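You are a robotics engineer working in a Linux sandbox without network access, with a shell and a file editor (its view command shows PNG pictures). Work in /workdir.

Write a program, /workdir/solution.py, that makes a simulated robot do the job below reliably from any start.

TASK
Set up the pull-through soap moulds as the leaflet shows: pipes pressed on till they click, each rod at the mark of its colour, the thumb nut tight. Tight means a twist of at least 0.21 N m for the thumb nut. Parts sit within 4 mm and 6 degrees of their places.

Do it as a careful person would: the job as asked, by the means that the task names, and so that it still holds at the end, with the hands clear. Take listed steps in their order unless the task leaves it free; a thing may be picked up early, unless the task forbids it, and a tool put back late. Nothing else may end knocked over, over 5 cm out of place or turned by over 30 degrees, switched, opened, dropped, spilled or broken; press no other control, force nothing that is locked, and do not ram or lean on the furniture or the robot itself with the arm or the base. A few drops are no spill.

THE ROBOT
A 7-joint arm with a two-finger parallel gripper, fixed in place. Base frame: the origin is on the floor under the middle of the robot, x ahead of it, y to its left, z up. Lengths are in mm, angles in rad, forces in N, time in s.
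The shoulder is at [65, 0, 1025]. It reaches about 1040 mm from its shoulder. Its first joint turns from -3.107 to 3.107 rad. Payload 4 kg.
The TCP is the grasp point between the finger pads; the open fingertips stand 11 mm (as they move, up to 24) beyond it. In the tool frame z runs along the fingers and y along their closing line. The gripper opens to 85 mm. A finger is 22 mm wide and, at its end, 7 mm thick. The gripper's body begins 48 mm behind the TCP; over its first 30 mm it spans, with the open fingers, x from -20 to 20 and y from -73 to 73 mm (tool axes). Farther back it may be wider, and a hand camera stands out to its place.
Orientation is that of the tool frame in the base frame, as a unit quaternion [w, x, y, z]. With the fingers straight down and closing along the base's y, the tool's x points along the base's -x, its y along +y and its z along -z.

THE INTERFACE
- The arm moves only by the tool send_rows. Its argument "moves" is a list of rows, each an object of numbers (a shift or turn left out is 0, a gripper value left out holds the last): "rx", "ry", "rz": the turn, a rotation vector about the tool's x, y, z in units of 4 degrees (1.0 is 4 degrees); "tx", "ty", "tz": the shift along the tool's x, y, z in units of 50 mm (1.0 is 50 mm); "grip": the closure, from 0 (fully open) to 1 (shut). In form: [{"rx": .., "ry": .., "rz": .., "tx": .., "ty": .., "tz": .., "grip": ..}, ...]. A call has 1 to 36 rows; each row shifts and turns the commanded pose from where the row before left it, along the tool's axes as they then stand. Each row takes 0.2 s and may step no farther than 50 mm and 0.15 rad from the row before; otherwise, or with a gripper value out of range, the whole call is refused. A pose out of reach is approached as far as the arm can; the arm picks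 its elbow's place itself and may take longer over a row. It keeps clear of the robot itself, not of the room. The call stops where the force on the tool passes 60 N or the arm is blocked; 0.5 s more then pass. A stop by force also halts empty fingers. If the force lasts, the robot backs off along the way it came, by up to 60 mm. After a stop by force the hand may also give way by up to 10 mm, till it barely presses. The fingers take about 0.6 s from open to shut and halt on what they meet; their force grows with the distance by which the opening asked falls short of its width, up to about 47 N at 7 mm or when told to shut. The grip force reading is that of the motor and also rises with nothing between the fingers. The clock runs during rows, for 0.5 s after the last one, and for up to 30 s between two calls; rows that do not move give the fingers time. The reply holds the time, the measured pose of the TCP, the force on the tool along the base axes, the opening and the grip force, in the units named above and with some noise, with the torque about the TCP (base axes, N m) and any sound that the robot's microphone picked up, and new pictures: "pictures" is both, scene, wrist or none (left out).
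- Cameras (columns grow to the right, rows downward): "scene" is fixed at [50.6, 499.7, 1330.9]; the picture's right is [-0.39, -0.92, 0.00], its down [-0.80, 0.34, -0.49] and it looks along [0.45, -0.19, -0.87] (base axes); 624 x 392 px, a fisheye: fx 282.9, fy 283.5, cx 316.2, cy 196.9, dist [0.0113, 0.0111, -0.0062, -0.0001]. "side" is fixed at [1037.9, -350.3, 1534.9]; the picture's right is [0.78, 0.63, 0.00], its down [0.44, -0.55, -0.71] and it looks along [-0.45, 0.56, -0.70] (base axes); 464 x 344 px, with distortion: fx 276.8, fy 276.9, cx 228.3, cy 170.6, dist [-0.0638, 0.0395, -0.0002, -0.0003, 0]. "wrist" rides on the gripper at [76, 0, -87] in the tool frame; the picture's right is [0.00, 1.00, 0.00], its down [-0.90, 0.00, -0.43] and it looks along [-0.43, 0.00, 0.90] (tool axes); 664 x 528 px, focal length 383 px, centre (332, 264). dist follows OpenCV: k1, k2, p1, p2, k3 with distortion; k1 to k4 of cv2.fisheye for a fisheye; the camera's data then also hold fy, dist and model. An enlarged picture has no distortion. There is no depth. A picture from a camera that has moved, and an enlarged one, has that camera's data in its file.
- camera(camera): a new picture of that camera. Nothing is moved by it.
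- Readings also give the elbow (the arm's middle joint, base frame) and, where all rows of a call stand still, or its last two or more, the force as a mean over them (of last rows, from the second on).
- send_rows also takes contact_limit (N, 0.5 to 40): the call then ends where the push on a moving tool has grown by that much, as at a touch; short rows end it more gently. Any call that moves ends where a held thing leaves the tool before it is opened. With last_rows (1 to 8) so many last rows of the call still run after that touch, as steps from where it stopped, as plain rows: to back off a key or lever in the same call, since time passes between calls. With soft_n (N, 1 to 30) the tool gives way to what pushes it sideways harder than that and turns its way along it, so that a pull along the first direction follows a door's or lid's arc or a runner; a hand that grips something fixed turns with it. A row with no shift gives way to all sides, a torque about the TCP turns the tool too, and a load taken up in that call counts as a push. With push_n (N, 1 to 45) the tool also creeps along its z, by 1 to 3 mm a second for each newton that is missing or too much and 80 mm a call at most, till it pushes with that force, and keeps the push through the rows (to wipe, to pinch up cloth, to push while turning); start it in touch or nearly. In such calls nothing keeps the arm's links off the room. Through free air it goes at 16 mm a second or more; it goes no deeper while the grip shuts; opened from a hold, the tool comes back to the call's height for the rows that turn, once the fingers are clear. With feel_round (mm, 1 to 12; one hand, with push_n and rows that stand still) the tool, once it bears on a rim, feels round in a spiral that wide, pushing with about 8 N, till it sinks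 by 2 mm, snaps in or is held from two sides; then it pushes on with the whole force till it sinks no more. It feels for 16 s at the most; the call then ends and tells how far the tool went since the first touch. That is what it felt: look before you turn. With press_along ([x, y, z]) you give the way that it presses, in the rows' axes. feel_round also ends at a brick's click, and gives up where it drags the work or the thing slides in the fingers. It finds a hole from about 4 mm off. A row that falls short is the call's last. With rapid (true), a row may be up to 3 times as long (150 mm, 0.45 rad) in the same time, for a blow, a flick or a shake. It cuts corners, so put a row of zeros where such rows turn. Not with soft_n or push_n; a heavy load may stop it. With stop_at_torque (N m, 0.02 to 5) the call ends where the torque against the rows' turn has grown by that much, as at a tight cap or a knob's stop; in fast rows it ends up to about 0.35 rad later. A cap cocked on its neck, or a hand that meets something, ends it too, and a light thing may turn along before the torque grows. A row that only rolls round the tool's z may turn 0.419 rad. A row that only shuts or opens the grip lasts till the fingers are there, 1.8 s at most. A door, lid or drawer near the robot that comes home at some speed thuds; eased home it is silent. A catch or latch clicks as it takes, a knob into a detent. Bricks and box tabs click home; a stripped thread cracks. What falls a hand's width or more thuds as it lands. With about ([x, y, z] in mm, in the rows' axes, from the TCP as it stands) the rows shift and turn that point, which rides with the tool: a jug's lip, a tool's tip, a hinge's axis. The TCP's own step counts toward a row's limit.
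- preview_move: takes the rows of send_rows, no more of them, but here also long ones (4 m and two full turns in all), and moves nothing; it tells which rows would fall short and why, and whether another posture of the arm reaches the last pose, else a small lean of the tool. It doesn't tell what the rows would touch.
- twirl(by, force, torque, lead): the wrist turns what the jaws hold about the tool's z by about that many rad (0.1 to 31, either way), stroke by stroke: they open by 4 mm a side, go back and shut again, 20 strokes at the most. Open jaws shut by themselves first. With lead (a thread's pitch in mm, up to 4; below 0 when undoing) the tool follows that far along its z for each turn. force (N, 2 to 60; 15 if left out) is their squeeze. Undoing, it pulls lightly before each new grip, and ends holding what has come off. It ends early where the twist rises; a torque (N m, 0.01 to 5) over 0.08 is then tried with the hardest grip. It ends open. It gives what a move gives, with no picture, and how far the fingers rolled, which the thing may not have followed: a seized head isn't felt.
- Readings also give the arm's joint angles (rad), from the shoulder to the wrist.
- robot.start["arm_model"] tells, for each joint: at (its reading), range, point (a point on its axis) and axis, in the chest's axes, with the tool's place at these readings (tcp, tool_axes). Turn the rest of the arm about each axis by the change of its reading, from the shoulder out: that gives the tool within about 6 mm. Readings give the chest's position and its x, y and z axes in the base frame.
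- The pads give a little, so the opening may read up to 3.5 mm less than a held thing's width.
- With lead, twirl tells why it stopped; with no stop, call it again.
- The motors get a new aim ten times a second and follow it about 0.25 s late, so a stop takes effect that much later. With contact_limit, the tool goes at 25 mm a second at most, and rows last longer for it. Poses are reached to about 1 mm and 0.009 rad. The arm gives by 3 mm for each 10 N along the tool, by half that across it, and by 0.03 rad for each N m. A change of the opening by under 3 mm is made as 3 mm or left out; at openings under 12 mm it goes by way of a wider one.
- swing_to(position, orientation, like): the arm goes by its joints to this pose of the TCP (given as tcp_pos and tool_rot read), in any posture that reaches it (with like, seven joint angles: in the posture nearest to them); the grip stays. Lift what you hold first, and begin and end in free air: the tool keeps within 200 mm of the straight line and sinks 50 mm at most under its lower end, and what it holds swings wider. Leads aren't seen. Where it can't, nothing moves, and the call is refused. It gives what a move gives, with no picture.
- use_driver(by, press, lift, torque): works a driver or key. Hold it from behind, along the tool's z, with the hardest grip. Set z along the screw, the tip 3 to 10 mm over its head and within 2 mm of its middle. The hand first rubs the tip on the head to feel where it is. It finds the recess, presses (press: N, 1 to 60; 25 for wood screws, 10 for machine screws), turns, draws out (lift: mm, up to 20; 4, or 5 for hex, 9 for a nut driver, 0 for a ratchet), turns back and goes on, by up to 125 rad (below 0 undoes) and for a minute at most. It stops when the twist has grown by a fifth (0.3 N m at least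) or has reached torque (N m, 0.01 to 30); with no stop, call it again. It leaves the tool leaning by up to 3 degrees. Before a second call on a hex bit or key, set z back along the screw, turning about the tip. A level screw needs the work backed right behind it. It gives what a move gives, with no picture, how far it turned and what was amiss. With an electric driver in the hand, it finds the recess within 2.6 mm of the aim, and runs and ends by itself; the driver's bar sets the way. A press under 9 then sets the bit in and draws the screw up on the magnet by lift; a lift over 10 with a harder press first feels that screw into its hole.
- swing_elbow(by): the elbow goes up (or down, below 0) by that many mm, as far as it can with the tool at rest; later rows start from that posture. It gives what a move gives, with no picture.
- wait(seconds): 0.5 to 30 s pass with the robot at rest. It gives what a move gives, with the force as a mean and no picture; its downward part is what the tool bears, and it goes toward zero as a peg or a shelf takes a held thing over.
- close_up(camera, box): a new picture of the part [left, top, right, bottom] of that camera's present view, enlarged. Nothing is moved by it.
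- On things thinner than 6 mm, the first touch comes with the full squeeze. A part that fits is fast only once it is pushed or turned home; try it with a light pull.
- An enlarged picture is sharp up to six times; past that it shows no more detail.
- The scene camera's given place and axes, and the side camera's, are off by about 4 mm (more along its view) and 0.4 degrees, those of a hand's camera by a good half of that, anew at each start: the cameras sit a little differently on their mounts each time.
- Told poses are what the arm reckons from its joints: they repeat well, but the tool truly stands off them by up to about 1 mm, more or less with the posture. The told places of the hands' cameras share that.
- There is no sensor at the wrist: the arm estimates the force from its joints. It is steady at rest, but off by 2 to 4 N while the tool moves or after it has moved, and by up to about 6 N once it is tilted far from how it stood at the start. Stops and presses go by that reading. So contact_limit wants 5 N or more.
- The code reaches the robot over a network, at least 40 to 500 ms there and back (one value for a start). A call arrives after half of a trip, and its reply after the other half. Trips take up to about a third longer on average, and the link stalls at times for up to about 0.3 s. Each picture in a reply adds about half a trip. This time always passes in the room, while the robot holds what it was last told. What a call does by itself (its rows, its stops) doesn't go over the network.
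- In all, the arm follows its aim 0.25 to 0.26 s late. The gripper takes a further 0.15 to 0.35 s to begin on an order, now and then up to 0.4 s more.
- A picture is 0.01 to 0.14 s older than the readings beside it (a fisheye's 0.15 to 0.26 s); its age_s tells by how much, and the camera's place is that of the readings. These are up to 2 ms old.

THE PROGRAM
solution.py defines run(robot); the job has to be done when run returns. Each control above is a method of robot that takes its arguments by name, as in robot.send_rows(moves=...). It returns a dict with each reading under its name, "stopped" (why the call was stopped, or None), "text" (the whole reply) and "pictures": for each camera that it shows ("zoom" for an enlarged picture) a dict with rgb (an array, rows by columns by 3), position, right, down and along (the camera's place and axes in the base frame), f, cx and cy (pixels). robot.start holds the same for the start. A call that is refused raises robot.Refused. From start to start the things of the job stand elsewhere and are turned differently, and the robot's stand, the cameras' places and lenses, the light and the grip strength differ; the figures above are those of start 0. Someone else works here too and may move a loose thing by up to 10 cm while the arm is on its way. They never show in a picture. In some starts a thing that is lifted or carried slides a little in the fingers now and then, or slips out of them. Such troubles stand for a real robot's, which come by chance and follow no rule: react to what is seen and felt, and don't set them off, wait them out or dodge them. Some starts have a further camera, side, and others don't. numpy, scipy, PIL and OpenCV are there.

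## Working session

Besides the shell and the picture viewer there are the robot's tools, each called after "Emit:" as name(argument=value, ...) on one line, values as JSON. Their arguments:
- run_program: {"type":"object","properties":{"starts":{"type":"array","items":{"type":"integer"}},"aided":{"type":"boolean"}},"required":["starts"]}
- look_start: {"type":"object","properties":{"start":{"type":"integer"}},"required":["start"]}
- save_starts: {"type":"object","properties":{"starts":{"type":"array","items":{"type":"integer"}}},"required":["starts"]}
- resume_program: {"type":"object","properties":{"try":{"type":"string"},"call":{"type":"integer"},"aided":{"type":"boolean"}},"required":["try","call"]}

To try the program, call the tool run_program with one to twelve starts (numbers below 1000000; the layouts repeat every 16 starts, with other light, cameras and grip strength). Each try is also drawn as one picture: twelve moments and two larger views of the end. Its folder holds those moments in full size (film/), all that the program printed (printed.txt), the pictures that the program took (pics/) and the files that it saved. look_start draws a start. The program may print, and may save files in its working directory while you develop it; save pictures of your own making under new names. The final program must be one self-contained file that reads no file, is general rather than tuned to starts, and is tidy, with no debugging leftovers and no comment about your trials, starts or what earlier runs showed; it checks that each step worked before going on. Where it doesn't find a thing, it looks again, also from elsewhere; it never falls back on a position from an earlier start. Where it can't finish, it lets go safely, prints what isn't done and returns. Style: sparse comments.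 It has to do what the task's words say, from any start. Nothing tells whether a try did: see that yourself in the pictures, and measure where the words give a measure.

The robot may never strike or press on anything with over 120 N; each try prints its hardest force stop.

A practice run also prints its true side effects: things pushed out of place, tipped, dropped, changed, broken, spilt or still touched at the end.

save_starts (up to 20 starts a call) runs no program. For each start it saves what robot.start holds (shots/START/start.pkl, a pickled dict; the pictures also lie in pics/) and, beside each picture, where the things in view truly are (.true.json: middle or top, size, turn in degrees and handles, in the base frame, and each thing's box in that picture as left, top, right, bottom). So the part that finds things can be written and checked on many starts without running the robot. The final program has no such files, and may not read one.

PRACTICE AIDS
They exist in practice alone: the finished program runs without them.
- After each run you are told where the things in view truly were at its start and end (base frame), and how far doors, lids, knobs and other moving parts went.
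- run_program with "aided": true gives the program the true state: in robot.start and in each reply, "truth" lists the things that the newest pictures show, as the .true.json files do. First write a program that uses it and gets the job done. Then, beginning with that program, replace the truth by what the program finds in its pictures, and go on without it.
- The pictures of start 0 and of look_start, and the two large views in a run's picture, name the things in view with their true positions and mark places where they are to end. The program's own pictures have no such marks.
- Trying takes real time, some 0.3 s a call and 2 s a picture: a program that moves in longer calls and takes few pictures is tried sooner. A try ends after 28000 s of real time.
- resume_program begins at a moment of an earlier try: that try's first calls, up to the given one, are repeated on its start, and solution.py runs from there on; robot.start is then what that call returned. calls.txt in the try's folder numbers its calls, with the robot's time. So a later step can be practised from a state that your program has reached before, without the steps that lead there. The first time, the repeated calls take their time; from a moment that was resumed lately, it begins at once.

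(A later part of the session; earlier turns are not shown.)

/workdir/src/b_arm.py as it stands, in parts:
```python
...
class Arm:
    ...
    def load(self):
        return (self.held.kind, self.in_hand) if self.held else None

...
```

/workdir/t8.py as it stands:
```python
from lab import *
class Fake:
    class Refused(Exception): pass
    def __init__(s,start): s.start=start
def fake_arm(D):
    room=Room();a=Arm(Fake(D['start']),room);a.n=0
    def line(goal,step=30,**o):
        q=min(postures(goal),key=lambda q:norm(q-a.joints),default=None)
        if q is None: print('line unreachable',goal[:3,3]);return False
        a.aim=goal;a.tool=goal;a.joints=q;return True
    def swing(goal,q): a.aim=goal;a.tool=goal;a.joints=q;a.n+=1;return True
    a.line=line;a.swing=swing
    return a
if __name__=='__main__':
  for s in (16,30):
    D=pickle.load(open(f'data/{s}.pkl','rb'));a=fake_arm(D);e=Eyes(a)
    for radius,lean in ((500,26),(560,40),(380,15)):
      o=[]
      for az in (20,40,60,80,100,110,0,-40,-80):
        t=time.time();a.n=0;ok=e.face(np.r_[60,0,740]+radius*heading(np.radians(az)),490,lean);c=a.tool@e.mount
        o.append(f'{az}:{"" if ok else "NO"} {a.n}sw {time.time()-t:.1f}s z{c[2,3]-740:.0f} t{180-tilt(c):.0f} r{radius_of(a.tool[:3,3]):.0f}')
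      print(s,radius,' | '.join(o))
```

```bash
cd /workdir; cat src/c_vision.py
```

```text
# ---------------------------------------------------------------- how the parts look

def ring(radius, z, x=0.0, around=0.0, span=np.pi):
    """Points along an edge, each with the edge's direction."""
    count = int(np.clip(span * radius / 2, 10, 60))
    angles = around + np.linspace(-span, span, 2 * count + 1)[1::2]
    return np.c_[radius * heading(angles) + (x, 0, z), heading(angles + np.pi / 2)]


def stroke(a, b, step=5.0):
    points = np.linspace(a, b, max(int(norm(np.subtract(b, a)) / step), 2) + 2)[1:-1]
    return np.c_[points, np.tile(unit(np.subtract(b, a)), (len(points), 1))]


def thrice(*edges):
    rows = np.vstack(edges)
    return np.vstack([apply(spin("z", a), rows.reshape(-1, 3)).reshape(rows.shape) for a in THIRDS])


def yoke_arm(z):
    path = [(8, 12, z), (84.5, 12, z), (92, 4.5, z), (92, -4.5, z), (84.5, -12, z), (8, -12, z)]
    return np.vstack([stroke(a, b) for a, b in zip(path, path[1:])])


MARK_SPAN = np.radians(36)
MARK_POINTS = 98 * heading(np.linspace(-0.5, 0.5, 5)) + UP * STAND_TOP
SHEET = [(-210, 148.5, 262), (-210, 0, 5), (210, 0, 5), (210, 148.5, 262)]
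EDGES = {kind: np.vstack(edges) for kind, edges in {
    "stand": [ring(106, STAND_TOP), ring(106, 0), ring(8, SHOULDER_Z), ring(3, STUD_TOP),
              thrice(ring(30.5, STAND_TOP, SOCKET_RING)[::2], ring(28.5, 22, SOCKET_RING)[::2],
                     ring(91, STAND_TOP, span=MARK_SPAN)[::2],
                     *(stroke(91 * heading(a) + UP * STAND_TOP, 105 * heading(a) + UP * STAND_TOP, 2.5)
                       for a in (-MARK_SPAN, MARK_SPAN)))],
    "bung": [ring(22, 30), ring(24.7, 27)[::2], ring(28, 18), ring(28, 1)],
    "pipe": [ring(r, z) for r in (24.7, 28) for z in (0, 120)] + [ring(28, 4), ring(28, 116)],
    "rod": [ring(24, 0), ring(24, 4), ring(6, 104), ring(3.5, 149)],
    "yoke": [ring(6, 12), thrice(yoke_arm(0), yoke_arm(12), ring(9, 12, SOCKET_RING))],
    "nut": [ring(16, 20), ring(16, 7), ring(4.4, 20), ring(4.4, 0), ring(9, 0)],
    "leaflet": [stroke(SHEET[k - 1], SHEET[k], 10) for k in range(4)],
}.items()}
TUBES = {"stand": [(8, 40, SHOULDER_Z), (4, SHOULDER_Z, 181)], "bung": [(28, 1, 18)],
         "pipe": [(27.6, 4, 116)], "rod": [(2.5, 10, 104), (6, 104, 145)], "nut": [(16.2, 7, 20)]}

# Red over green, green over blue and brightness, as logs against the bench's wood; then the spreads.
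HUES = [("wood", 0, 0, -0.1, 0.09, 0.12, 0.45), ("white", -0.2, -0.33, 0.3, 0.08, 0.1, 0.35),
        ("blue", -0.34, -0.43, -0.15, 0.08, 0.1, 0.35), ("dark", -0.21, -0.35, -0.85, 0.08, 0.1, 0.35),
        ("red", 0.75, -0.26, -0.5, 0.2, 0.12, 0.5), ("pink", 0.55, -0.64, -0.1, 0.18, 0.14, 0.5),
        ("green", -0.62, 0.45, -0.45, 0.2, 0.22, 0.5), ("brown", 0.14, -0.14, -0.85, 0.11, 0.12, 0.3),
        ("brown", 0.02, -0.25, -0.35, 0.06, 0.06, 0.25), ("purple", 0.03, -0.81, -0.2, 0.14, 0.16, 0.5)]
UNSEEN = len(HUES)


def paint(kind, colour):
    """Groups of points on a thing with the hues expected there; the first point is its anchor."""
    def axis(*zs):
        return np.outer(zs, UP)
    return {
        "stand": [(np.vstack([UP * STAND_TOP, ring(80, STAND_TOP)[::7, :3]]), ("white", "dark", "blue")),
                  *((apply(spin("z", a), MARK_POINTS), COLOURS) for a in THIRDS)],
        "bung": [(np.vstack([axis(24), ring(17, 24)[::4, :3]]), ("white",))],
        "pipe": [(axis(60, 15, 30, 45, 75, 90, 105), ("blue", "white"))],
        "rod": [(axis(125, 112, 138), (colour,)), (np.vstack([ring(r, 2)[::4, :3] for r in (9, 20.5)]), (colour,))],
        "yoke": [(thrice([(10, 0, 12), (30, 0, 12), (42, 0, 12), (78, 0, 12)]), ("dark",))],
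        "nut": [(np.vstack([axis(11), ring(11, 14)[::3, :3]]), ("red",))],
        "leaflet": [(np.array([(x, 3, 10) for x in (0, -200, 200)]), ("white",)),
                    (stroke((-200, -14, 0), (200, -14, 0), 50)[:, :3], ("wood",)),
                    (np.array([(x, 3 + y, 10 + 1.73 * y) for x in (-204, -100, 100, 204) for y in (0, 30)]), ("white",))],
    }[kind]


# The ways a thing comes to rest: tilt, height of its anchor over the bench, step and period of its turn.
RESTS = {
    "stand": [(0, STAND_TOP, 8, 120)],
    "bung": [(0, 28, 1, 1), (180, 10, 1, 1), (90, 30, 20, 360)],
    "pipe": [(0, 65, 1, 1), (90, 31, 9, 180)],
    "rod": [(0, 130, 1, 1), (97, 9, 4, 360), (86, 31, 4, 360)],
    "yoke": [(0, 30, 4, 120), (0, 16, 4, 120)],
    "nut": [(0, 16, 1, 1), (35, 14, 45, 360), (180, 12, 1, 1), (90, 18, 30, 360)],
    "leaflet": [(0, 10, 2, 360)],
}


def opaque(kind):
    """The stand's top layer is left out, for its sockets' sake."""
    return SOLIDS[kind][:3] if kind == "stand" else SOLIDS[kind]


def outline(kind, frame, eye):
    """The points and directions of those edges that face the eye."""
    eye = apply(inv(frame), eye)
    edges = [EDGES[kind]]
    for radius, z0, z1 in TUBES.get(kind, []):
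        if norm(eye[:2]) > radius + 25:
            for side in (-1, 1):
                foot = radius * heading(np.arctan2(eye[1], eye[0]) + side * np.arccos(radius / norm(eye[:2])))
                edges.append(stroke(foot + UP * z0, foot + UP * z1, 3.0))
    edges = np.vstack(edges)
    if kind != "leaflet":
        edges = edges[~shadowed(opaque(kind), edges[:, :3], eye)]
    return apply(frame, edges[:, :3]), edges[:, 3:] @ frame[:3, :3].T


# ---------------------------------------------------------------- pictures

class Lens:
    """What the pictures of the hand camera share: its error of place, and the wood's colour."""

    def __init__(self):
        self.error = np.eye(4)
        self.woods = []


def camera_of(picture):
    axes = np.c_[picture["right"], picture["down"], picture["along"]]
    return pose(Rotation.from_matrix(axes).as_matrix(), picture["position"])


class View:
    def __init__(self, picture, tool, opening, lens):
        self.told, self.tool, self.opening, self.lens = camera_of(picture), tool, opening, lens
        self.focal = picture["f"]
        self.centre = np.array([picture["cx"], picture["cy"]]) - 0.5
        self.rgb = cv2.GaussianBlur(picture["rgb"].astype(np.float32), (0, 0), 0.7 * (self.focal / 383) ** 0.4)
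        self.size = np.array(self.rgb.shape[1::-1])
        dx, dy = (cv2.Sobel(self.rgb, -1, *order, scale=1 / 8) for order in ((1, 0), (0, 1)))
        xx, yy, xy = (dx * dx).sum(2), (dy * dy).sum(2), (dx * dy).sum(2)
        self.grain = np.sqrt(np.median(xx + yy)) + 0.1
        field = np.dstack([xx - yy, 2 * xy]) / (xx + yy + (3 * self.grain) ** 2)[..., None]
        self.edges = cv2.GaussianBlur(field, (0, 0), 1.6 * self.focal / 383)
        self.labels = self.sort_hues()
        for solid in hand_solids(opening)[:8]:
            self.cover(apply(tool, corners(solid[None])))

    def sort_hues(self):
        log = np.log(cv2.GaussianBlur(self.rgb, (0, 0), 0.7) + 4)
        hue = np.dstack([log[..., 0] - log[..., 1], log[..., 1] - log[..., 2], log.mean(2)])
        woody = (abs(hue - (0.27, 0.5, 5.0)) < (0.17, 0.3, 1.0)).all(2)
        if woody.mean() > 0.1 or not self.lens.woods:
            self.lens.woods.append(np.median(hue[woody], 0) if woody.any() else np.array([0.25, 0.37, 4.8]))
        hue -= np.r_[np.median(self.lens.woods, 0)[:2], self.lens.woods[-1][2]].astype(np.float32)
        table = np.array([row[1:] for row in HUES], np.float32)
        return np.argmin([(((hue - row[:3]) / row[3:]) ** 2).sum(2) for row in table], 0).astype(np.uint8)

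    @property
    def camera(self):
        return self.told @ self.lens.error

    def project(self, points):
        """Pixels, and the points in the camera's frame."""
        local = apply(inv(self.camera), points)
        return local[..., :2] / np.maximum(local[..., 2:], 1) * self.focal + self.centre, local

    def cover(self, points):
        pixels, local = self.project(points)
        if (local[:, 2] > 15).sum() > 2:
            cv2.fillConvexPoly(self.labels, cv2.convexHull(pixels[local[:, 2] > 15].astype(np.int32)), UNSEEN)

    def cells(self, points):
        """Row, column and hue under each point."""
        pixels = np.rint(self.project(points)[0]).astype(int)
        inside = np.clip(pixels, 0, self.size - 1)
        row, column = inside[..., 1], inside[..., 0]
        return row, column, np.where((pixels == inside).all(-1), self.labels[row, column], UNSEEN)

    def normals(self, points, directions):
        along = unit(self.project(points + directions)[0] - self.project(points)[0])
        return along[:, ::-1] * (1, -1)

    def visible(self, thing, others):
        eye = self.camera[:3, 3]
        points, directions = outline(thing.kind, thing.frame, eye)
        pixels = self.project(points)[0]
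        keep = ((pixels > 3) & (pixels < self.size - 4)).all(1)
        screens = [(hand_solids(self.opening)[:9], self.tool)]
        screens += [(opaque(t.kind), t.frame) for t in others
                    if t is not thing and t.kind != "pipe" and norm(t.middle - thing.middle) < 330]
        for solids, frame in screens:
            keep[keep] = ~shadowed(solids, apply(inv(frame), points[keep]), apply(inv(frame), eye))
        return points[keep], directions[keep]

    def measure(self, points, directions, reach):
        """Per point: how far the nearest clear edge is off (mm), its strength, and the edge's normal."""
        pixels, local = self.project(points)
        normals, scale = self.normals(points, directions), self.focal / local[:, 2:]
        width = np.maximum(reach * scale, 1.5)
        steps = np.arange(-int(2 * width.max()) - 4, int(2 * width.max()) + 5) / 2
        grid = (pixels[:, None] + steps[:, None] * normals[:, None]).astype(np.float32)
        slide = normals[:, None, ::-1].astype(np.float32) * np.float32((1, -1))
        profile = sum(cv2.remap(self.rgb, grid + k * slide, None, cv2.INTER_CUBIC,
                                borderMode=cv2.BORDER_REPLICATE) for k in (-1.2, 0, 1.2)) / 3
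        slope = norm(profile[:, 2:] - profile[:, :-2], axis=2) / self.grain
        before, here, after = slope[:, :-2], slope[:, 1:-1], slope[:, 2:]
        steps = steps[2:-2]
        merit = np.sqrt(here) * np.exp(-(steps / width) ** 2)
        merit *= (here >= before) & (here > after) & (abs(steps) <= width)
        pick = np.arange(len(points)), merit.argmax(1)
        bend = np.minimum(before[pick] - 2 * here[pick] + after[pick], -1e-6)
        offset = steps[pick[1]] + np.clip((before[pick] - after[pick]) / bend / 4, -0.25, 0.25)
        strength = (merit[pick] > 0) * here[pick] ** 2 / (here[pick] ** 2 + 6)
        across = np.c_[normals, -(normals * local[:, :2]).sum(1) / local[:, 2]]
        return offset / scale[:, 0], strength, across, local


# ---------------------------------------------------------------- fitting and finding

FREE = (30, 30, 6, 8, 8, 30)
FLAT = (30, 30, 3, 0.02, 0.02, 30)


def refine(thing, views, others=(), slack=FREE, about=None, reaches=(5, 4, 3, 2, 1.5, 1, 1), lens=None):
    """Fits the thing's edges to the pictures and scores the fit.

    slack: how far it may shift (mm) and turn (degrees) in the frame `about`.
    With a lens, the camera's error of place is fitted too.
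    """
    about = shift(*thing.middle) if about is None else about
    spread = np.r_[slack, [3, 3, 4, 0.3, 0.3, 0.3] if lens else []]
    spread = spread * np.resize([1, 1, 1, *np.radians([1, 1, 1])], len(spread))
    moved = np.zeros(len(spread))
    for reach in reaches:
        matrix, pull = np.diag(spread ** -2.0), -moved / spread ** 2
        support = count = 0
        for view in views:
            points, directions = view.visible(thing, others)
            if len(points) < 6:
                continue
            offset, strength, across, local = view.measure(points, directions, reach)
            normal = across @ (about[:3, :3].T @ view.camera[:3, :3]).T
            rows = np.c_[normal, np.cross(apply(inv(about), points), normal), -across, -np.cross(local, across)]
            rows = rows[:, :len(spread)]
            noise = np.hypot(0.3, 0.5 * local[:, 2] / view.focal)
            weight = strength / (1 + (offset / np.maximum(noise, reach / 3)) ** 2) / noise ** 2 / 4
            matrix += rows.T * weight @ rows
            pull += rows.T * weight @ offset
            support += (strength / (1 + (offset / noise / 1.5) ** 4)).sum()
            count += len(points)
        step = np.linalg.solve(matrix, pull)
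        moved += step
        thing.frame = about @ pose(turn_of(step[3:6]), step[:3]) @ inv(about) @ thing.frame
        if lens:
            lens.error = lens.error @ pose(turn_of(step[9:]), step[6:9])
    thing.score = support / (count + 10)
    return support, count


def fit(thing, views, others=(), slack=FREE, about=None):
    """Refines from several beginnings, since a rim's two edges are easily mixed up."""
    support, count = refine(thing, views, others, slack, about)
    for way in (thing.frame[:3, 2], unit(views[-1].camera[:3, 3] - thing.middle)):
        for frame in [shift(*(jog * way)) @ thing.frame for jog in (-4, 4)]:
            trial = Thing(thing.kind, frame)
            result = refine(trial, views, [t for t in others if t is not thing], slack, about, (2, 1.5, 1, 1))
            if result[0] > 1.03 * support:
                (support, count), thing.frame, thing.score = result, trial.frame, trial.score
    return count


def hue_share(views, points, hues):
    """The share of the sightings of the points (last axis but one) that show these hues."""
    wanted = np.array([row[0] in hues for row in HUES] + [False])
    hits = seen = 0
    for view in views:
        labels = view.cells(points)[2]
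        hits, seen = hits + wanted[labels].sum(-1), seen + (labels != UNSEEN).sum(-1)
    return hits / (seen + 0.01)


def hue_match(thing, views):
    return np.mean([hue_share(views, apply(thing.frame, points), hues)
                    for points, hues in paint(thing.kind, thing.colour)])


def edge_match(kind, frame, shifts, views):
    total = count = 0
    for view in views:
        if (view.cells(frame[:3, 3] + shifts[0] + UP * np.array([[0], [60]]))[2] == UNSEEN).all():
            continue
        points, directions = (a[::3] for a in outline(kind, frame, view.camera[:3, 3] - shifts[0]))
        x, y = view.normals(points + shifts[0], directions).T
        row, column, labels = view.cells(points + shifts[:, None])
        fits = (view.edges[row, column] * np.c_[x * x - y * y, 2 * x * y]).sum(-1)
        total, count = total + (fits * (labels != UNSEEN)).sum(1), count + (labels != UNSEEN).sum(1)
    return total / (count + 15) + np.zeros(len(shifts))


def search(kind, colour, views, spots, others, wanted=1):
    """The best matches for such a thing, at rest over some of the spots."""
    groups = paint(kind, colour)
    (anchor, *_), hues = groups[0]
    guesses = []
    for lean, height, step, period in RESTS[kind]:
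        places = spots + UP * height
        places = places[hue_share(views, places[:, None], hues) > 0.4]
        rest = []
        for turn in np.radians(np.arange(0, period, step)):
            frame = spin("z", turn) @ spin("x", np.radians(lean)) @ shift(*-anchor)
            left, match = places, np.ones(len(places))
            for points, hues_there in groups:
                match = match * hue_share(views, apply(frame, points) + left[:, None], hues_there) ** (1 / len(groups))
                left, match = left[match > 0.6], match[match > 0.6]
            tiles = np.floor(left[:, :2] / 64) @ (1, 1000)
            for tile in np.unique(tiles):
                here = left[tiles == tile]
                scores = edge_match(kind, frame, here, views) * match[tiles == tile]
                rest.append((scores.max(), shift(*here[scores.argmax()]) @ frame))
        guesses += sorted(rest, key=lambda g: -g[0])[:4 * wanted + 2]
    slack = FLAT if kind in ("stand", "leaflet") else FREE
    evidence = {}
    for _, frame in guesses:
        thing = Thing(kind, frame, colour)
        count = refine(thing, views, others, slack)[1]
        if thing.score > 0.3:
            count = fit(thing, views, others, slack)
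        thing.score *= hue_match(thing, views)
        evidence[thing] = (thing.score - 0.3) * count
    chosen = []
    for thing in sorted(evidence, key=evidence.get, reverse=True):
        if len(chosen) < wanted and not any(overlap(thing, t) for t in [*others, *chosen]):
            chosen.append(thing)
    return chosen


def overlap(a, b):
    core = a.middle + 0.7 * (a.cloud() - a.middle)
    return distance(opaque(b.kind), apply(inv(b.frame), core)) < -1.5


def bench_spots(views, level):
    """A grid over the outline of the wood that the pictures show."""
    grid = np.mgrid[-400:1150:4, -1100:1100:4].transpose(1, 2, 0)
    spots = np.dstack([grid, np.full(grid.shape[:2], level)])
    wood = hue_share(views, spots[:, :, None], ("wood",)) > 0.3
    wood = cv2.morphologyEx(wood.astype(np.uint8), cv2.MORPH_OPEN, np.ones((7, 7)))
    if not wood.any():
        raise Trouble("the bench is not in sight")
    cv2.fillConvexPoly(wood, cv2.convexHull(cv2.findNonZero(wood)), 1)
    return spots[wood > 0]
```

```bash
cd /workdir; cat src/d_eyes.py
```

```text
# ---------------------------------------------------------------- looking

PARTS = [("yoke", "", 1), ("bung", "", 3), *(("rod", c, 1) for c in COLOURS), ("nut", "", 1), ("pipe", "", 3)]
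SURE = 0.45


class Eyes:
    """Takes pictures with the hand camera and keeps the room up to date."""

    def __init__(self, arm):
        self.arm, self.room, self.lens = arm, arm.room, Lens()
        picture = arm.robot.camera(camera="wrist")["pictures"]["wrist"]
        self.mount = inv(arm.tool) @ camera_of(picture)
        self.focal, self.size = picture["f"], np.array(picture["rgb"].shape[1::-1])

    def look(self, points=None):
        """A picture, enlarged round the points if there are any."""
        arm = self.arm
        if points is None:
            picture = arm.robot.camera(camera="wrist")["pictures"]["wrist"]
        else:
            size = self.size
            local = apply(inv(arm.tool @ self.mount @ self.lens.error), points)
            pixels = local[:, :2] / np.maximum(local[:, 2:], 1) * self.focal + size / 2
            low, high = np.clip(pixels.min(0) - 25, 0, size), np.clip(pixels.max(0) + 25, 0, size)
            half = size * max(((high - low) / size).max(), 0.3) / 2
            middle = np.clip((low + high) / 2, half, size - half)
            frame = np.r_[middle - half, middle + half].round().astype(int).tolist()
            picture = arm.robot.close_up(camera="wrist", box=frame)["pictures"]["zoom"]
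        view = View(picture, arm.tool, arm.opening, self.lens)
        for leaflet in self.room.all_of("leaflet"):
            view.cover(leaflet.cloud())
        return view

    def face(self, point, away, lean=25, roll=0):
        """Aims the camera at the point, as nearly so as the arm can; tells whether it could."""
        options = itertools.product((0, -30, 30, -60, 60), (0, 12, -12, 24), (0, -35, 35), (0, 15, -15, 30))
        for turn, more, rolled, nearer in sorted(options, key=lambda o: norm(np.divide(o, (30, 12, 35, 13)))):
            tool = hand_pose(point, bearing(point) + np.radians(turn), lean + more, roll + rolled)
            tool = shift(*(point - apply(tool @ self.mount, UP * away * (1 - nearer / 100)))) @ tool
            if posture(tool) is not None and self.arm.passable([tool], self.room.obstacles([self.arm.held]), 25):
                try:
                    self.arm.travel(tool)
                    return True
                except NoWay:
                    continue
        return False

    def sweep(self, radius, lean, first):
        """Pictures along an arc, to both sides as far as the bench goes."""
        foot = np.r_[SHOULDER[:2], self.room.level]
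        views = []
        for start, step in ((first, 20), (first - 20, -20)):
            for azimuth in range(start, 111 if step > 0 else -91, step):
                if not self.face(foot + radius * heading(np.radians(azimuth)), 490, lean):
                    continue
                views.append(self.look())
                ahead = np.outer(np.arange(250, 900, 20), heading(np.radians(azimuth + step))).reshape(-1, 3)
                if azimuth * step > 0 and hue_share(views, foot + ahead, ("wood",)) < 0.05:
                    break
        return views

    def find(self, kind, colour, views, spots, count=1):
        room = self.room
        spots = spots.copy()
        for stand in room.all_of("stand"):
            spots[norm((spots - stand.middle)[:, :2], axis=1) < 85, 2] += 20
        found = search(kind, colour, views, spots, room.things, count)
        found = [t for t in found if t.score > SURE]
        room.things += found
        return found

    def missing(self):
        counts = [(kind, colour, count - sum(t.colour == colour for t in self.room.all_of(kind)))
                  for kind, colour, count in PARTS]
        return [entry for entry in counts if entry[2] > 0]

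    def survey(self):
        room = self.room
        views = []
        for radius, lean, first in ((500, 26, 20), (560, 40, 30), (380, 15, 10)):
            views += self.sweep(radius, lean, first)
            room.spots = bench_spots(views, room.level)
            if not room.all_of("leaflet"):
                for leaflet in self.find("leaflet", "", views, room.spots[::3]):
                    for view in views:
                        view.cover(leaflet.cloud())
            if not room.all_of("stand") and self.find("stand", "", views, room.spots):
                self.map_bench(views)
                room.unknown = 170.0 if room.all_of("leaflet") else room.unknown
                self.calibrate(views)
            if room.all_of("stand"):
                self.map_bench(views)
                for kind, colour, count in self.missing():
                    self.find(kind, colour, views, room.spots, count)
                if not self.missing() and room.all_of("leaflet"):
                    break
        if not room.all_of("stand"):
            raise Trouble("the stand is not in sight")
        room.unknown = 0.0

    def map_bench(self, views):
        """Bare wood, flat things, and a wall at either end of the bench."""
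        room = self.room
        room.spots[:, 2] = room.level
        spots = room.spots[(room.spots[:, :2] % 8 == 0).all(1)]
        room.bare = spots[hue_share(views, spots[:, None], ("wood",)) > 0.5]
        room.flats = np.array([box(x - 7, x + 7, y - 7, y + 7, z - 20, z + height)
                               for height, hue in ((BOARD, "blue"), (22, "purple"))
                               for x, y, z in spots[hue_share(views, spots[:, None], (hue,)) > 0.6]]).reshape(-1, 8)
        ends = cv2.boxPoints(cv2.minAreaRect(spots[:, :2].astype(np.float32)))
        sides = sorted(zip(ends, np.roll(ends, 1, 0)), key=lambda side: norm(side[0] - side[1]))[:2]
        room.walls = np.array([(*p, room.level + z) for a, b in sides
                               for p in np.linspace(a, b, 26) for z in range(10, 520, 30)])

    def calibrate(self, views):
        """Fits the camera's true place on the hand to the stand seen from all round."""
        stand, = self.room.all_of("stand")
        views = views[:]
        for lean, roll in ((0, -110), (25, -90), (25, 0), (40, 0), (25, 90), (0, 110)):
            if self.face(stand.middle + UP * 20, 370, lean, roll):
                views.append(self.look(stand.cloud()))
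        results = []
        for depth in (0, -5, 5):
            self.lens.error = shift(z=depth)
            trial = Thing("stand", shift(z=-depth) @ stand.frame)
            support, _ = refine(trial, views, slack=FLAT, reaches=(6, 5, 4, 3, 2, 1.5, 1, 1), lens=self.lens)
            results.append((support, trial.frame, self.lens.error))
        _, stand.frame, self.lens.error = max(results, key=lambda r: r[0])
        self.room.level = stand.frame[2, 3]
        shares = [{c: hue_share(views, apply(stand.frame @ spin("z", a), MARK_POINTS), (c,)) for c in COLOURS}
                  for a in THIRDS]
        self.marks = max(itertools.permutations(COLOURS), key=lambda o: sum(s[c] for s, c in zip(shares, o)))

    def confirm(self, thing, views, slack=FREE):
        """Fits the thing afresh; tells whether it is where it was thought to be."""
        trial = Thing(thing.kind, thing.frame, thing.colour)
        others = [t for t in self.room.things if t is not thing]
        count = fit(trial, views, others, slack)
        if count < 25 or trial.score < SURE or hue_match(trial, views) < 0.5:
            return False
        thing.frame, thing.score = trial.frame, trial.score
        return True

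    def seek(self, thing):
        """Looks for a thing that has left its place, first near by and then all over the bench."""
        room = self.room
        room.things.remove(thing)
        last = np.r_[thing.middle[:2], room.level]
        views, found = [], []
        room.unknown = LENGTHS[thing.kind] + 20
        for lean, roll in ((25, 0), (35, 70), (35, -70)):
            if self.face(last + UP * 30, 420, lean, roll):
                views.append(self.look())
        if views:
            near = room.spots[norm(room.spots - last, axis=1) < 230]
            found = self.find(thing.kind, thing.colour, views, near)
        for radius, lean, first in ((500, 26, 20), (380, 15, 10)):
            if not found:
                views += self.sweep(radius, lean, first)
                found = self.find(thing.kind, thing.colour, views, room.spots)
        room.unknown = 0.0
        if not found:
            raise Trouble(f"the {thing.name} is nowhere in sight")
        thing.frame = found[0].frame
        room.things[-1] = thing

    def in_fingers(self, view):
        """Measures how the held thing sits in the hand."""
        arm, thing = self.arm, self.arm.held
        pads = shift(z=fingertip(arm.opening) - 8)
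        slack = (6, 0.5, 6, 1, 10, 1)
        others = [t for t in self.room.things if t is not thing]

        def tried(in_hand, thorough):
            trial = Thing(thing.kind, arm.tool @ in_hand)
            if thorough:
                fit(trial, [view], others, slack, arm.tool @ pads)
            else:
                refine(trial, [view], others, slack, arm.tool @ pads, (4, 2))
            return trial

        best = tried(arm.in_hand, True)
        if best.score < 0.6:
            slid = [tried(pads @ shift(x, 0, z) @ spin("y", np.radians(a)) @ inv(pads) @ arm.in_hand, False)
                    for x in (-5, 0, 5) for z in (-4, 3, 10) for a in range(-30, 31, 5)]
            slid = [tried(inv(arm.tool) @ t.frame, True) for t in sorted(slid, key=lambda t: -t.score)[:4]]
            best = max([best, *slid], key=lambda t: t.score)
        thing.score = best.score
        if best.score > 0.4:
            arm.in_hand, thing.frame = inv(arm.tool) @ best.frame, best.frame
        return best.score > 0.4
```

```bash
cd /workdir; cat src/e_job.py
```

```text
# ---------------------------------------------------------------- choosing grips

PLAY = 13.0
BACK_OFF = 80.0

# Holds, the best first: pitch of the fingers against the axis, height on the axis, depth of the tips past that.
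HOLDS = {
    "bung": [(p, 14.5, 4) for p in (0, 12, 24)] + [(p, 10, d) for p in (45, 60, 90, 135, 120) for d in (6, 0)],
    "pipe": [(p, 104, 12) for p in (0, 8, 16)] + [(p, 94, 12) for p in (45, 35, 55, 70, 90, 110, 125)],
    "rod": [(p, 128, 14) for p in (0, 10, 20, 30)]
           + [(p, 120, d) for p in (52, 45, 62, 75, 97, 115, 130) for d in (10, 5, 2, 0, -1.5)],
    "yoke": [(p, 6, 4) for p in (0, 8, 20)],
    "nut": [(p, 14, d) for p in (0, 15, 30, 45, 90, 135) for d in (6, 3, 0)],
}
FITTING_PITCH = {"bung": 7, "pipe": 10, "rod": 35, "yoke": 10, "nut": 7}

# Where a part ends on the stand: off the middle, up, and how far above that it first meets something.
SEATS = {"bung": (SOCKET_RING, SOCKET_FLOOR, 6), "pipe": (SOCKET_RING, 36, 12), "rod": (SOCKET_RING, 48, 108),
         "yoke": (0, 156, 41), "nut": (0, 168, 15)}


def holds(kind):
    """Poses of a part in the hand, each with its mirror image, the camera on the other side."""
    for pitch, height, depth in HOLDS[kind]:
        hand = (shift(22 * (kind == "yoke"), 0, height) @ spin("y", np.radians(pitch)) @ spin("x", np.pi)
                @ shift(z=depth - fingertip(WIDTHS[kind])))
        yield [inv(hand @ spin("z", a)) for a in (np.pi, 0)]


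def pitch_of(in_hand):
    return 180 - tilt(in_hand)


def likenesses(kind, frame):
    """Frames in which the part looks the same."""
    if kind == "yoke":
        return [frame @ spin("z", a) for a in THIRDS]
    return [squared(frame) @ spin("z", a) for a in np.radians(np.arange(0, 360, 15))]


def nearest_like(kind, goal, frame):
    if kind == "yoke":
        return min(likenesses(kind, goal), key=lambda f: norm(f[:3, :3] - frame[:3, :3]))
    return goal @ pose(levelled(inv(goal) @ frame)[:3, :3])


def strain(q):
    return ((q / JOINT_ROOM) ** 6).sum() + 0.1 * q[6] ** 2 + 0.3 * q[2] ** 2 + 0.2 * q[4] ** 2 + np.exp(-4 * q[3])


class Planner:
    def __init__(self, room):
        self.room = room

    def stance(self, thing, frames, in_hand, rise=30.0, near=None):
        """The best pose of the tool, and its cost, with the thing in the hand and in one of the frames."""
        room, width = self.room, WIDTHS[thing.kind]
        cloud = room.obstacles(but=[thing])
        options = []
        for frame in frames:
            tool = frame @ inv(in_hand)
            q = posture(tool) if tool[2, 2] < -0.4 and abs(tool[2, 1]) < 0.45 else None
            if q is not None:
                cost = strain(q) + 6 * abs(tool[2, 1]) * (abs(frame[2, 2]) < 0.9)
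                options.append((cost + (0 if near is None else 8 * norm((tool - near)[:3, :3])), tool))
        best = None
        for cost, tool in sorted(options, key=lambda o: o[0]):
            if best and best[0] < cost:
                break
            path = [shift(z=z) @ tool for z in np.linspace(10, rise, 4)]
            path += [tool @ shift(z=-z) for z in (30, 55, BACK_OFF)]
            if any(posture(path[k]) is None for k in (3, -1)):
                continue
            if min(room.tip_room(tool, w, thing) for w in (width, width + PLAY)) < 1.2:
                continue
            gap = min(room.clearance(t, width + PLAY, cloud) for t in path)
            if gap > 3.5 and room.clearance(tool, width + PLAY, cloud) > 1.5:
                best = min(best or (np.inf,), (cost + 3 * max(1 - gap / 14, 0), tool), key=lambda o: o[0])
        return best

    def at_seat(self, thing, seat, in_hand):
        if seat is not None and pitch_of(in_hand) < FITTING_PITCH[thing.kind]:
            return self.stance(thing, likenesses(thing.kind, seat), in_hand, SEATS[thing.kind][2] + 25)

    def rests(self, thing, lying):
        """Frames for setting the thing down on free wood, upright or with its top towards the robot."""
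        kind = thing.kind
        size = LENGTHS[kind] / 2 if lying else norm(SKINS[kind][:, :2], axis=1).max()
        for place in self.room.free_places(size + 14, thing):
            for turn in np.radians([180, 135, 225, 90, 270] if lying else [0]):
                lean = np.radians(lying * (97 if kind == "rod" else 90))
                frame = spin("z", bearing(place) + turn) @ spin("y", lean) @ shift(z=-LENGTHS[kind] / 2)
                yield shift(*place - UP * apply(frame, SKINS[kind])[:, 2].min()) @ frame

    def at_rest(self, thing, in_hand, lying):
        """The frame to set the thing down in, and the tool's pose for it."""
        if not lying and pitch_of(in_hand) > 66:
            return None
        for frame in self.rests(thing, lying):
            stance = self.stance(thing, likenesses(thing.kind, frame), in_hand)
            if stance:
                return frame, stance[1]

    def grasp(self, thing, seat):
        """A hold that lets the thing be fitted, else one that lets it be stood up, else laid down handier."""
        frames = frames_of(thing)
        pairs = list(holds(thing.kind))

        @functools.cache
        def takes(k):
            stances = [(self.stance(thing, frames, in_hand), in_hand) for in_hand in pairs[k]]
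            return sorted(((*stance, in_hand) for stance, in_hand in stances if stance), key=lambda s: s[0])

        for limit, ends_well in ((FITTING_PITCH[thing.kind], lambda h: self.at_seat(thing, seat, h)),
                                 (66, lambda h: self.at_rest(thing, h, False)),
                                 (180, lambda h: self.at_rest(thing, h, True))):
            for k in range(len(pairs)):
                if pitch_of(pairs[k][0]) < limit:
                    for _, tool, in_hand in takes(k):
                        if ends_well(in_hand):
                            return tool, in_hand


def frames_of(thing):
    frames = likenesses(thing.kind, thing.frame)
    if thing.kind == "pipe":
        frames += likenesses("pipe", thing.frame @ shift(z=LENGTHS["pipe"]) @ spin("x", np.pi))
    return frames


# ---------------------------------------------------------------- the job

class Job:
    def __init__(self, robot):
        self.room = Room()
        self.arm = Arm(robot, self.room)
        self.eyes = Eyes(self.arm)
        self.planner = Planner(self.room)

    @property
    def stand(self):
        return self.room.all_of("stand")[0]

    def seat(self, kind, socket):
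        out, up, _ = SEATS[kind]
        return self.stand.frame @ spin("z", THIRDS[socket]) @ shift(out, 0, up)

    def loose(self):
        return [t for t in self.room.things if t.kind in WIDTHS and not t.fitted]

    def pick(self, thing, seat):
        arm, eyes = self.arm, self.eyes
        grasp = self.planner.grasp(thing, seat)
        if not grasp:
            raise NoWay(f"there is no room to take the {thing.name}")
        tool, in_hand = grasp
        width = WIDTHS[thing.kind]
        arm.grip(FULL_OPEN if width > 30 else 60)
        arm.travel(tool @ shift(z=-BACK_OFF))
        if not eyes.confirm(thing, [eyes.look()]):
            eyes.seek(thing)
            raise Trouble(f"the {thing.name} had moved")
        stance = self.planner.stance(thing, frames_of(thing), in_hand, near=tool)
        if not stance or norm((stance[1] - tool)[:3, :3]) > 0.45:
            raise Trouble(f"the {thing.name} lies otherwise than it seemed")
        tool = stance[1]
        arm.grip(width + PLAY)
        arm.line(tool @ shift(z=-BACK_OFF + 20))
        if not arm.line(tool, 5, contact_limit=7):
            arm.line(arm.aim @ shift(z=-BACK_OFF))
            raise Trouble(f"the fingers met something at the {thing.name}")
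        arm.grip(0)
        if not -5 < arm.opening - width < 2.5:
            self.let_go(width)
            raise Trouble(f"the fingers missed the {thing.name}")
        arm.held, arm.in_hand = thing, in_hand
        arm.line(shift(z=30) @ arm.aim, 6)
        self.feel_and_see()

    def feel_and_see(self, also=()):
        """Makes sure that the thing is still in the hand, and how."""
        arm = self.arm
        thing = arm.held
        view = self.eyes.look(np.vstack([apply(arm.tool @ arm.in_hand, SKINS[thing.kind]), *also]))
        if not self.eyes.in_fingers(view):
            raise Trouble(f"the {thing.name} can't be made out in the hand")
        return view

    def line_up(self, goal, *heights):
        """Brings the held thing down over the goal, by stages that each mend the error of the last."""
        arm = self.arm
        for height in heights:
            now = arm.tool @ arm.in_hand
            want = shift(z=height) @ nearest_like(arm.held.kind, goal, now)
            if norm((want - now)[:3, :3]) > 0.07 and not self.planner.stance(
                    arm.held, [shift(z=-height) @ want], arm.in_hand, height):
                raise Trouble(f"the {arm.held.name} sits askew in the hand")
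            arm.line(blend(want @ inv(arm.in_hand), want @ inv(now) @ arm.aim, 0.4), 3)
            log("   stage", height, (arm.tool @ arm.in_hand - want)[:3, 3], np.degrees(np.cross((arm.tool @ arm.in_hand)[:3, 2], UP)))

    def height_over(self, goal):
        return (self.arm.tool @ self.arm.in_hand)[2, 3] - goal[2, 3]

    def lower(self, goal, to, step=2.0):
        """Lowers the held thing till it is that high over the goal or touches; gives its height."""
        self.arm.line(shift(z=to - self.height_over(goal)) @ self.arm.aim, step, contact_limit=6)
        return self.height_over(goal)

    def let_go(self, width):
        arm = self.arm
        if arm.held:
            arm.held.frame = arm.tool @ arm.in_hand
        arm.held = None
        arm.grip(width + PLAY)
        arm.line(arm.aim @ shift(z=-BACK_OFF), 12)

    def set_down(self):
        arm, thing = self.arm, self.arm.held
        rest = self.planner.at_rest(thing, arm.in_hand, False) or self.planner.at_rest(thing, arm.in_hand, True)
        if not rest:
            raise NoWay(f"there is no room to set the {thing.name} down")
        goal, tool = rest
        arm.travel(shift(z=30) @ tool)
        self.feel_and_see()
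        self.line_up(goal, 12, 6)
        self.lower(goal, -4, 1.0)
        self.let_go(WIDTHS[thing.kind])
        if not self.eyes.confirm(thing, [self.eyes.look()]):
            self.eyes.seek(thing)

    def move_aside(self, thing):
        self.pick(thing, None)
        self.set_down()

    def insert(self, socket, tool):
        arm, thing = self.arm, self.arm.held
        kind, stand = thing.kind, self.stand
        entry = SEATS[kind][2]
        arm.travel(shift(z=entry + 25) @ tool)
        self.feel_and_see()
        self.eyes.confirm(stand, [self.eyes.look()], FLAT)
        seat = self.seat(kind, socket)
        self.line_up(seat, entry + 10)
        self.feel_and_see()
        self.line_up(seat, entry + 3)
        if kind == "nut":
            self.lower(seat, entry - 6, 1.0)
            self.screw(seat)
        else:
            self.sink(seat, entry, 6 if kind == "pipe" else 2)
        if kind == "pipe":
            self.press(seat)
        self.let_go(WIDTHS[kind])
        self.check(thing, seat)

    def sink(self, seat, entry, enough):
        """Lowers the held thing into its seat, feeling round wherever it is held up."""
        arm = self.arm
        if self.lower(seat, entry - 8, 1.0) < entry - 6 and entry > 8:
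            self.lower(seat, -3, 4.0)
        for _ in range(3):
            if self.height_over(seat) < enough:
                return
            arm.push(9, 0.4, feel_round=3)
            log("felt", self.height_over(seat), arm.force, arm.reply["text"][:200].replace("\n", " | "))
            if self.height_over(seat) > enough:
                self.lower(seat, -3, 3.0)
        if self.height_over(seat) > enough + 2:
            arm.line(shift(z=entry + 20 - self.height_over(seat)) @ arm.aim, 8)
            raise Trouble(f"the {arm.held.name} would not go in")

    def press(self, seat):
        arm = self.arm
        for push in (20, 28, 36, 45, 45):
            heard = arm.push(push).get("heard", "")
            log("pressed", push, self.height_over(seat), arm.force)
            if "snap" in heard or "click" in heard:
                return

    def screw(self, seat):
        arm = self.arm
        arm.held.frame, arm.held = arm.tool @ arm.in_hand, None
        for _ in range(6):
            arm.note(arm.robot.twirl(by=20, force=15, torque=0.3, lead=PITCH))
            log("twirled", self.height_over(seat)); print(arm.reply["text"][:300].replace("\n", " | "))
            arm.aim = arm.tool.copy()
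            if arm.reply["stopped"]:
                return

    def check(self, thing, seat):
        if not self.eyes.confirm(thing, [self.eyes.look()]):
            self.eyes.seek(thing)
        if norm(thing.frame[:3, 3] - seat[:3, 3]) > 3.5 or tilt(thing.frame) > 4:
            raise Trouble(f"the {thing.name} is not seated")
        thing.fitted = True

    def recover(self):
        arm, thing = self.arm, self.arm.held
        thing.frame, arm.held = arm.tool @ arm.in_hand, None
        arm.line(within_reach(shift(z=60) @ arm.aim))
        arm.grip(FULL_OPEN)
        self.eyes.seek(thing)

    def fit_part(self, kind, socket):
        arm = self.arm
        colour = self.eyes.marks[socket] if kind == "rod" else ""
        for _ in range(8):
            try:
                seat = self.seat(kind, socket)
                if not arm.held:
                    choice = [t for t in self.loose() if (t.kind, t.colour) == (kind, colour)]
                    self.pick(min(choice, key=lambda t: tilt(t.frame)), seat)
                stance = self.planner.at_seat(arm.held, seat, arm.in_hand)
                if stance:
                    return self.insert(socket, stance[1])
                self.set_down()
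            except Slipped as trouble:
                print(trouble)
                self.recover()
            except Trouble as trouble:
                print(trouble)
        raise Trouble(f"the {kind} could not be fitted")

    def begin(self):
        self.arm.line(shift(z=1130 - self.arm.aim[2, 3]) @ self.arm.aim)
        self.eyes.survey()
        for thing in self.loose():
            if norm((thing.cloud() - self.stand.middle)[:, :2], axis=1).min() < 100:
                self.move_aside(thing)

    def do(self):
        self.begin()
        for kind in SEATS:
            for socket in range(3 if SEATS[kind][0] else 1):
                self.fit_part(kind, socket)


def run(robot):
    Job(robot).do()
```

View /workdir/start0/pics/000_scene.png

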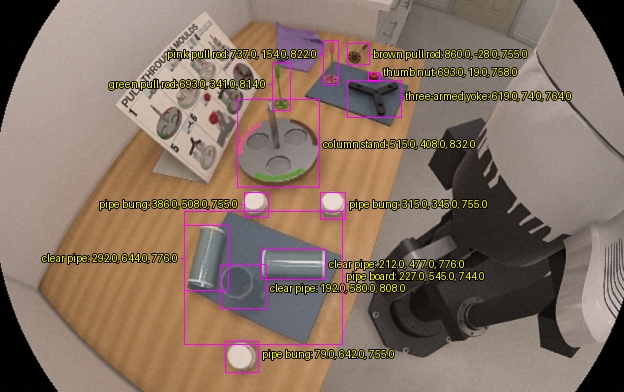

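```bash
cd /workdir; ls runs; ls runs/015*; cat lg.sh sv.py t9.py lab.py par.sh; cat shots/0/*scene*.true.json | head -c 3000
```

```text
002_start1
003_start1
004_start0
005_start15
006_start2
007_start16
007_start17
007_start18
007_start19
007_start20
007_start21
007_start22
007_start23
008_start24
008_start25
008_start26
008_start27
008_start28
008_start29
008_start30
008_start31
009_start16
010_start16
011_start17
011_start18
011_start19
011_start20
011_start21
011_start22
011_start23
011_start24
012_start25
012_start26
012_start27
012_start28
012_start29
012_start30
012_start31
013_start28
014_start28
015_start28
calls.txt
film
film.png
log.txt
pics
printed.txt
replies.txt
solution.py
state_bung0.pkl
view000.pkl
view001.pkl
view002.pkl
view003.pkl
view004.pkl
view005.pkl
view006.pkl
view007.pkl
view008.pkl
view009.pkl
view010.pkl
view011.pkl
view012.pkl
view013.pkl
view014.pkl
view015.pkl
view016.pkl
view017.pkl
view018.pkl
view019.pkl
view020.pkl
view021.pkl
view022.pkl
view023.pkl
view024.pkl
view025.pkl
view026.pkl
view027.pkl
view028.pkl
view029.pkl
view030.pkl
view031.pkl
view032.pkl
view033.pkl
view034.pkl
view035.pkl
view036.pkl
view037.pkl
view038.pkl
view039.pkl
view040.pkl
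#!/bin/bash
# lg.sh run-number from to [pattern to leave out]
f=$(ls -d runs/$1_*)/log.txt
awk -v a=$2 -v b=$3 '$1>=a && $1<=b' $f | grep -v -E "${4:-XXXX}" | cut -c1-190
from lab import *
def getview(run,n):
    d=pickle.load(open(glob.glob(f'/workdir/runs/{run}_*')[0]+f'/view{n:03d}.pkl','rb'));lens=Lens();lens.error=d['error'];lens.woods=list(d['woods'])
    pic=dict(d['pic']);pic['rgb']=cv2.imdecode(pic['rgb'],1);v=View(pic,d['tool'],d['w'],lens);T=[Thing(*t) for t in d['things']]
    held=None
    if d['held'] is not None: held=T[d['held']];held.frame=d['tool']@d['in_hand']
    return v,T,held,pic
if __name__=='__main__':
    ims=[]
    for n in map(int,sys.argv[4:]):
        v,T,h,pic=getview(sys.argv[1],n);v.rgb=pic['rgb'];im=draw(v,[t for t in T if t.kind!='leaflet' and norm(t.middle-v.tool[:3,3])<450],T) if sys.argv[3][-1]!='r' else pic['rgb'][:,:,::-1].copy()
        cv2.putText(im,str(n),(5,25),0,.8,(0,255,255),2);ims.append(im)
    mont(ims,int(sys.argv[2]),'v/a.png',False,float(sys.argv[3].strip('r')))
from t8 import *
for s in map(int,sys.argv[1:]):
    D,V,lens=load(s);a=fake_arm(D);e=Eyes(a);room=a.room;T,lens.error=pickle.load(open(f'data/found{s}.pkl','rb'));room.things=[Thing(*t) for t in T]
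    room.level=T[0][1][2,3];room.unknown=0;room.spots=bench_spots(V['survey'],room.level);e.map_bench(V['survey']);P=Planner(room);st=room.things[0];o=[];t0=time.time()
    def go(tool):
        try: a.travel(tool);return ''
        except Trouble: return '!ROUTE'
    a.line(shift(z=1130-a.aim[2,3])@a.aim)
    def handle(t,seat):
        r=t.name[0]+t.kind[0]+':' if t.colour else t.kind[:2]+':'
        for k in range(4):
            g=P.grasp(t,seat)
            if not g: return r+'NOGRASP'
            a.opening=85 if WIDTHS[t.kind]>30 else 60;r+=go(g[0]@shift(z=-BACK_OFF));a.line(g[0]);a.opening=WIDTHS[t.kind];a.held=t;a.in_hand=g[1];a.line(shift(z=30)@g[0]);r+=f'{pitch_of(g[1]):.0f}'
            x=P.at_seat(t,seat,g[1])
            if x: tool=x[1];r+=go(shift(z=SEATS[t.kind][2]+25)@tool);t.fitted=True
            else:
                x=P.at_rest(t,g[1],False) or P.at_rest(t,g[1],True);tool=x[1];r+=go(shift(z=30)@tool)+('^' if tilt(x[0])<10 else '_')
            a.line(tool);t.frame=tool@inv(inv(g[1]));a.held=None;a.opening+=PLAY;a.line(tool@shift(z=-BACK_OFF))
            if t.fitted or (seat is None): return r
        return r+'LOOP'
    for t in room.things[2:]:
        if norm((t.cloud()-st.middle)[:,:2],axis=1).min()<100: o.append('clear-'+handle(t,None))
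    for kind in SEATS:
        for k,t in enumerate(sorted(room.all_of(kind),key=lambda t:tilt(t.frame))):
            o.append(handle(t,st.frame@spin('z',THIRDS[k])@shift(SEATS[kind][0],0,SEATS[kind][1])))
    print(s,' '.join(o),'%.0fs'%(time.time()-t0),flush=True)
import pickle,sys,time,glob
for f in sorted(glob.glob('/workdir/src/*.py')): exec(compile(open(f).read(),f,'exec'))
from mont import mont
np.set_printoptions(precision=1,suppress=True,linewidth=170)
def load(s):
    D=pickle.load(open(f'/workdir/data/{s}.pkl','rb'));lens=Lens();V={}
    for v in D['views']: V.setdefault(v['tag'],[]).append(View(v,v['tool'],v['w'],lens));V[v['tag']][-1].pt=v['pt']
    return D,V,lens
PAL=np.array([(60,130,190),(255,255,255),(200,120,40),(50,50,50),(0,0,230),(180,105,255),(0,200,0),(20,50,100),(100,120,160),(160,0,120),(0,255,255)],np.uint8)
def draw(v,things,others=None,crop=None):
    im=v.rgb[:,:,::-1].astype(np.uint8).copy()
    for t in things:
        for u in v.project(v.visible(t,things if others is None else others)[0])[0]: cv2.circle(im,tuple(int(a*16) for a in u),15,(255,0,0) if t.kind!='pipe' else (0,0,255),-1,cv2.LINE_AA,4)
    return im
export OMP_NUM_THREADS=1 OPENBLAS_NUM_THREADS=1; python $1 16 17 18 19 20 21 22 23 > o1.txt 2>&1 & python $1 24 25 26 27 28 29 30 31 > o2.txt 2>&1; wait; cat o1.txt o2.txtcat: 'shots/0/*scene*.true.json': No such file or directory
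```

```bash
cd /workdir; f=$(find shots/0 -name '*scene*.true.json' | head -1); echo $f; python -c "
import json,sys
d=json.load(open('$f'))
print(type(d), d.keys() if isinstance(d,dict) else len(d))
for t in (d['things'] if isinstance(d,dict) else d)[:16]: print(t)
"; cat t8.py; tail -5 runs/015*/calls.txt
```

```text
shots/0/pics/000_scene.true.json
<class 'dict'> dict_keys(['time_s', 'things'])
{'name': 'column stand', 'centre': [515.0, 408.0, 832.0], 'size': [212.0, 212.0, 183.0], 'yaw': -45.0, 'tilt': 0, 'foot_top_z': [740.0, 923.0], 'box': [237, 99, 319, 187]}
{'name': 'pipe bung', 'centre': [315.0, 345.0, 755.0], 'size': [56.0, 56.0, 30.0], 'yaw': -38.0, 'tilt': 0, 'foot_top_z': [740.0, 770.0], 'box': [320, 192, 345, 219]}
{'name': 'pipe bung', 'centre': [386.0, 508.0, 755.0], 'size': [56.0, 56.0, 30.0], 'yaw': 9.0, 'tilt': 0, 'foot_top_z': [740.0, 770.0], 'box': [244, 192, 268, 217]}
{'name': 'pipe bung', 'centre': [79.0, 642.0, 755.0], 'size': [56.0, 56.0, 30.0], 'yaw': 13.0, 'tilt': 0, 'foot_top_z': [740.0, 770.0], 'box': [225, 341, 258, 372]}
{'name': 'pink pull rod', 'centre': [737.0, 154.0, 822.0], 'size': [48.0, 48.0, 149.0], 'yaw': -50.0, 'tilt': 0, 'foot_top_z': [748.0, 897.0], 'box': [323, 40, 338, 84]}
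{'name': 'green pull rod', 'centre': [693.0, 341.0, 814.0], 'size': [48.0, 48.0, 149.0], 'yaw': 148.0, 'tilt': 0, 'foot_top_z': [740.0, 889.0], 'box': [272, 63, 290, 110]}
{'name': 'brown pull rod', 'centre': [860.0, -28.0, 755.0], 'size': [48.0, 48.0, 149.0], 'yaw': -138.0, 'tilt': 97, 'foot_top_z': [718.0, 791.0], 'box': [347, 43, 369, 64]}
{'name': 'three-armed yoke', 'centre': [619.0, 74.0, 764.0], 'size': [165.0, 145.0, 12.0], 'yaw': -50.0, 'tilt': 0, 'foot_top_z': [758.0, 770.0], 'box': [347, 80, 401, 117]}
{'name': 'clear pipe', 'centre': [212.0, 477.0, 776.0], 'size': [56.0, 56.0, 120.0], 'yaw': 83.0, 'tilt': 90, 'foot_top_z': [748.0, 804.0], 'box': [261, 249, 325, 279]}
{'name': 'clear pipe', 'centre': [192.0, 580.0, 808.0], 'size': [56.0, 56.0, 120.0], 'yaw': -45.0, 'tilt': 0, 'foot_top_z': [748.0, 868.0], 'box': [220, 264, 266, 308]}
{'name': 'clear pipe', 'centre': [292.0, 644.0, 776.0], 'size': [56.0, 56.0, 120.0], 'yaw': -169.0, 'tilt': 90, 'foot_top_z': [748.0, 804.0], 'box': [184, 225, 228, 290]}
{'name': 'thumb nut', 'centre': [693.0, 19.0, 758.0], 'size': [33.0, 33.0, 20.0], 'yaw': -50.0, 'tilt': 0, 'foot_top_z': [748.0, 768.0], 'box': [368, 72, 379, 81]}
{'name': 'pipe board', 'centre': [227.0, 545.0, 744.0], 'size': [200.0, 280.0, 8.0], 'yaw': -45.0, 'tilt': 0, 'foot_top_z': [740.0, 748.0], 'box': [184, 211, 342, 344]}
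from lab import *
class Fake:
    class Refused(Exception): pass
    def __init__(s,start): s.start=start
def fake_arm(D):
    room=Room();a=Arm(Fake(D['start']),room);a.n=0
    def line(goal,step=30,**o):
        q=min(postures(goal),key=lambda q:norm(q-a.joints),default=None)
        if q is None: print('line unreachable',goal[:3,3]);return False
        a.aim=goal;a.tool=goal;a.joints=q;return True
    def swing(goal,q): a.aim=goal;a.tool=goal;a.joints=q;a.n+=1;return True
    a.line=line;a.swing=swing
    return a
if __name__=='__main__':
  for s in (16,30):
    D=pickle.load(open(f'data/{s}.pkl','rb'));a=fake_arm(D);e=Eyes(a)
    for radius,lean in ((500,26),(560,40),(380,15)):
      o=[]
      for az in (20,40,60,80,100,110,0,-40,-80):
        t=time.time();a.n=0;ok=e.face(np.r_[60,0,740]+radius*heading(np.radians(az)),490,lean);c=a.tool@e.mount
        o.append(f'{az}:{"" if ok else "NO"} {a.n}sw {time.time()-t:.1f}s z{c[2,3]-740:.0f} t{180-tilt(c):.0f} r{radius_of(a.tool[:3,3]):.0f}')
      print(s,radius,' | '.join(o))
158 520.9 s send_rows
159 523.8 s send_rows
160 525.2 s send_rows
161 527.3 s send_rows
162 527.4 s camera
```

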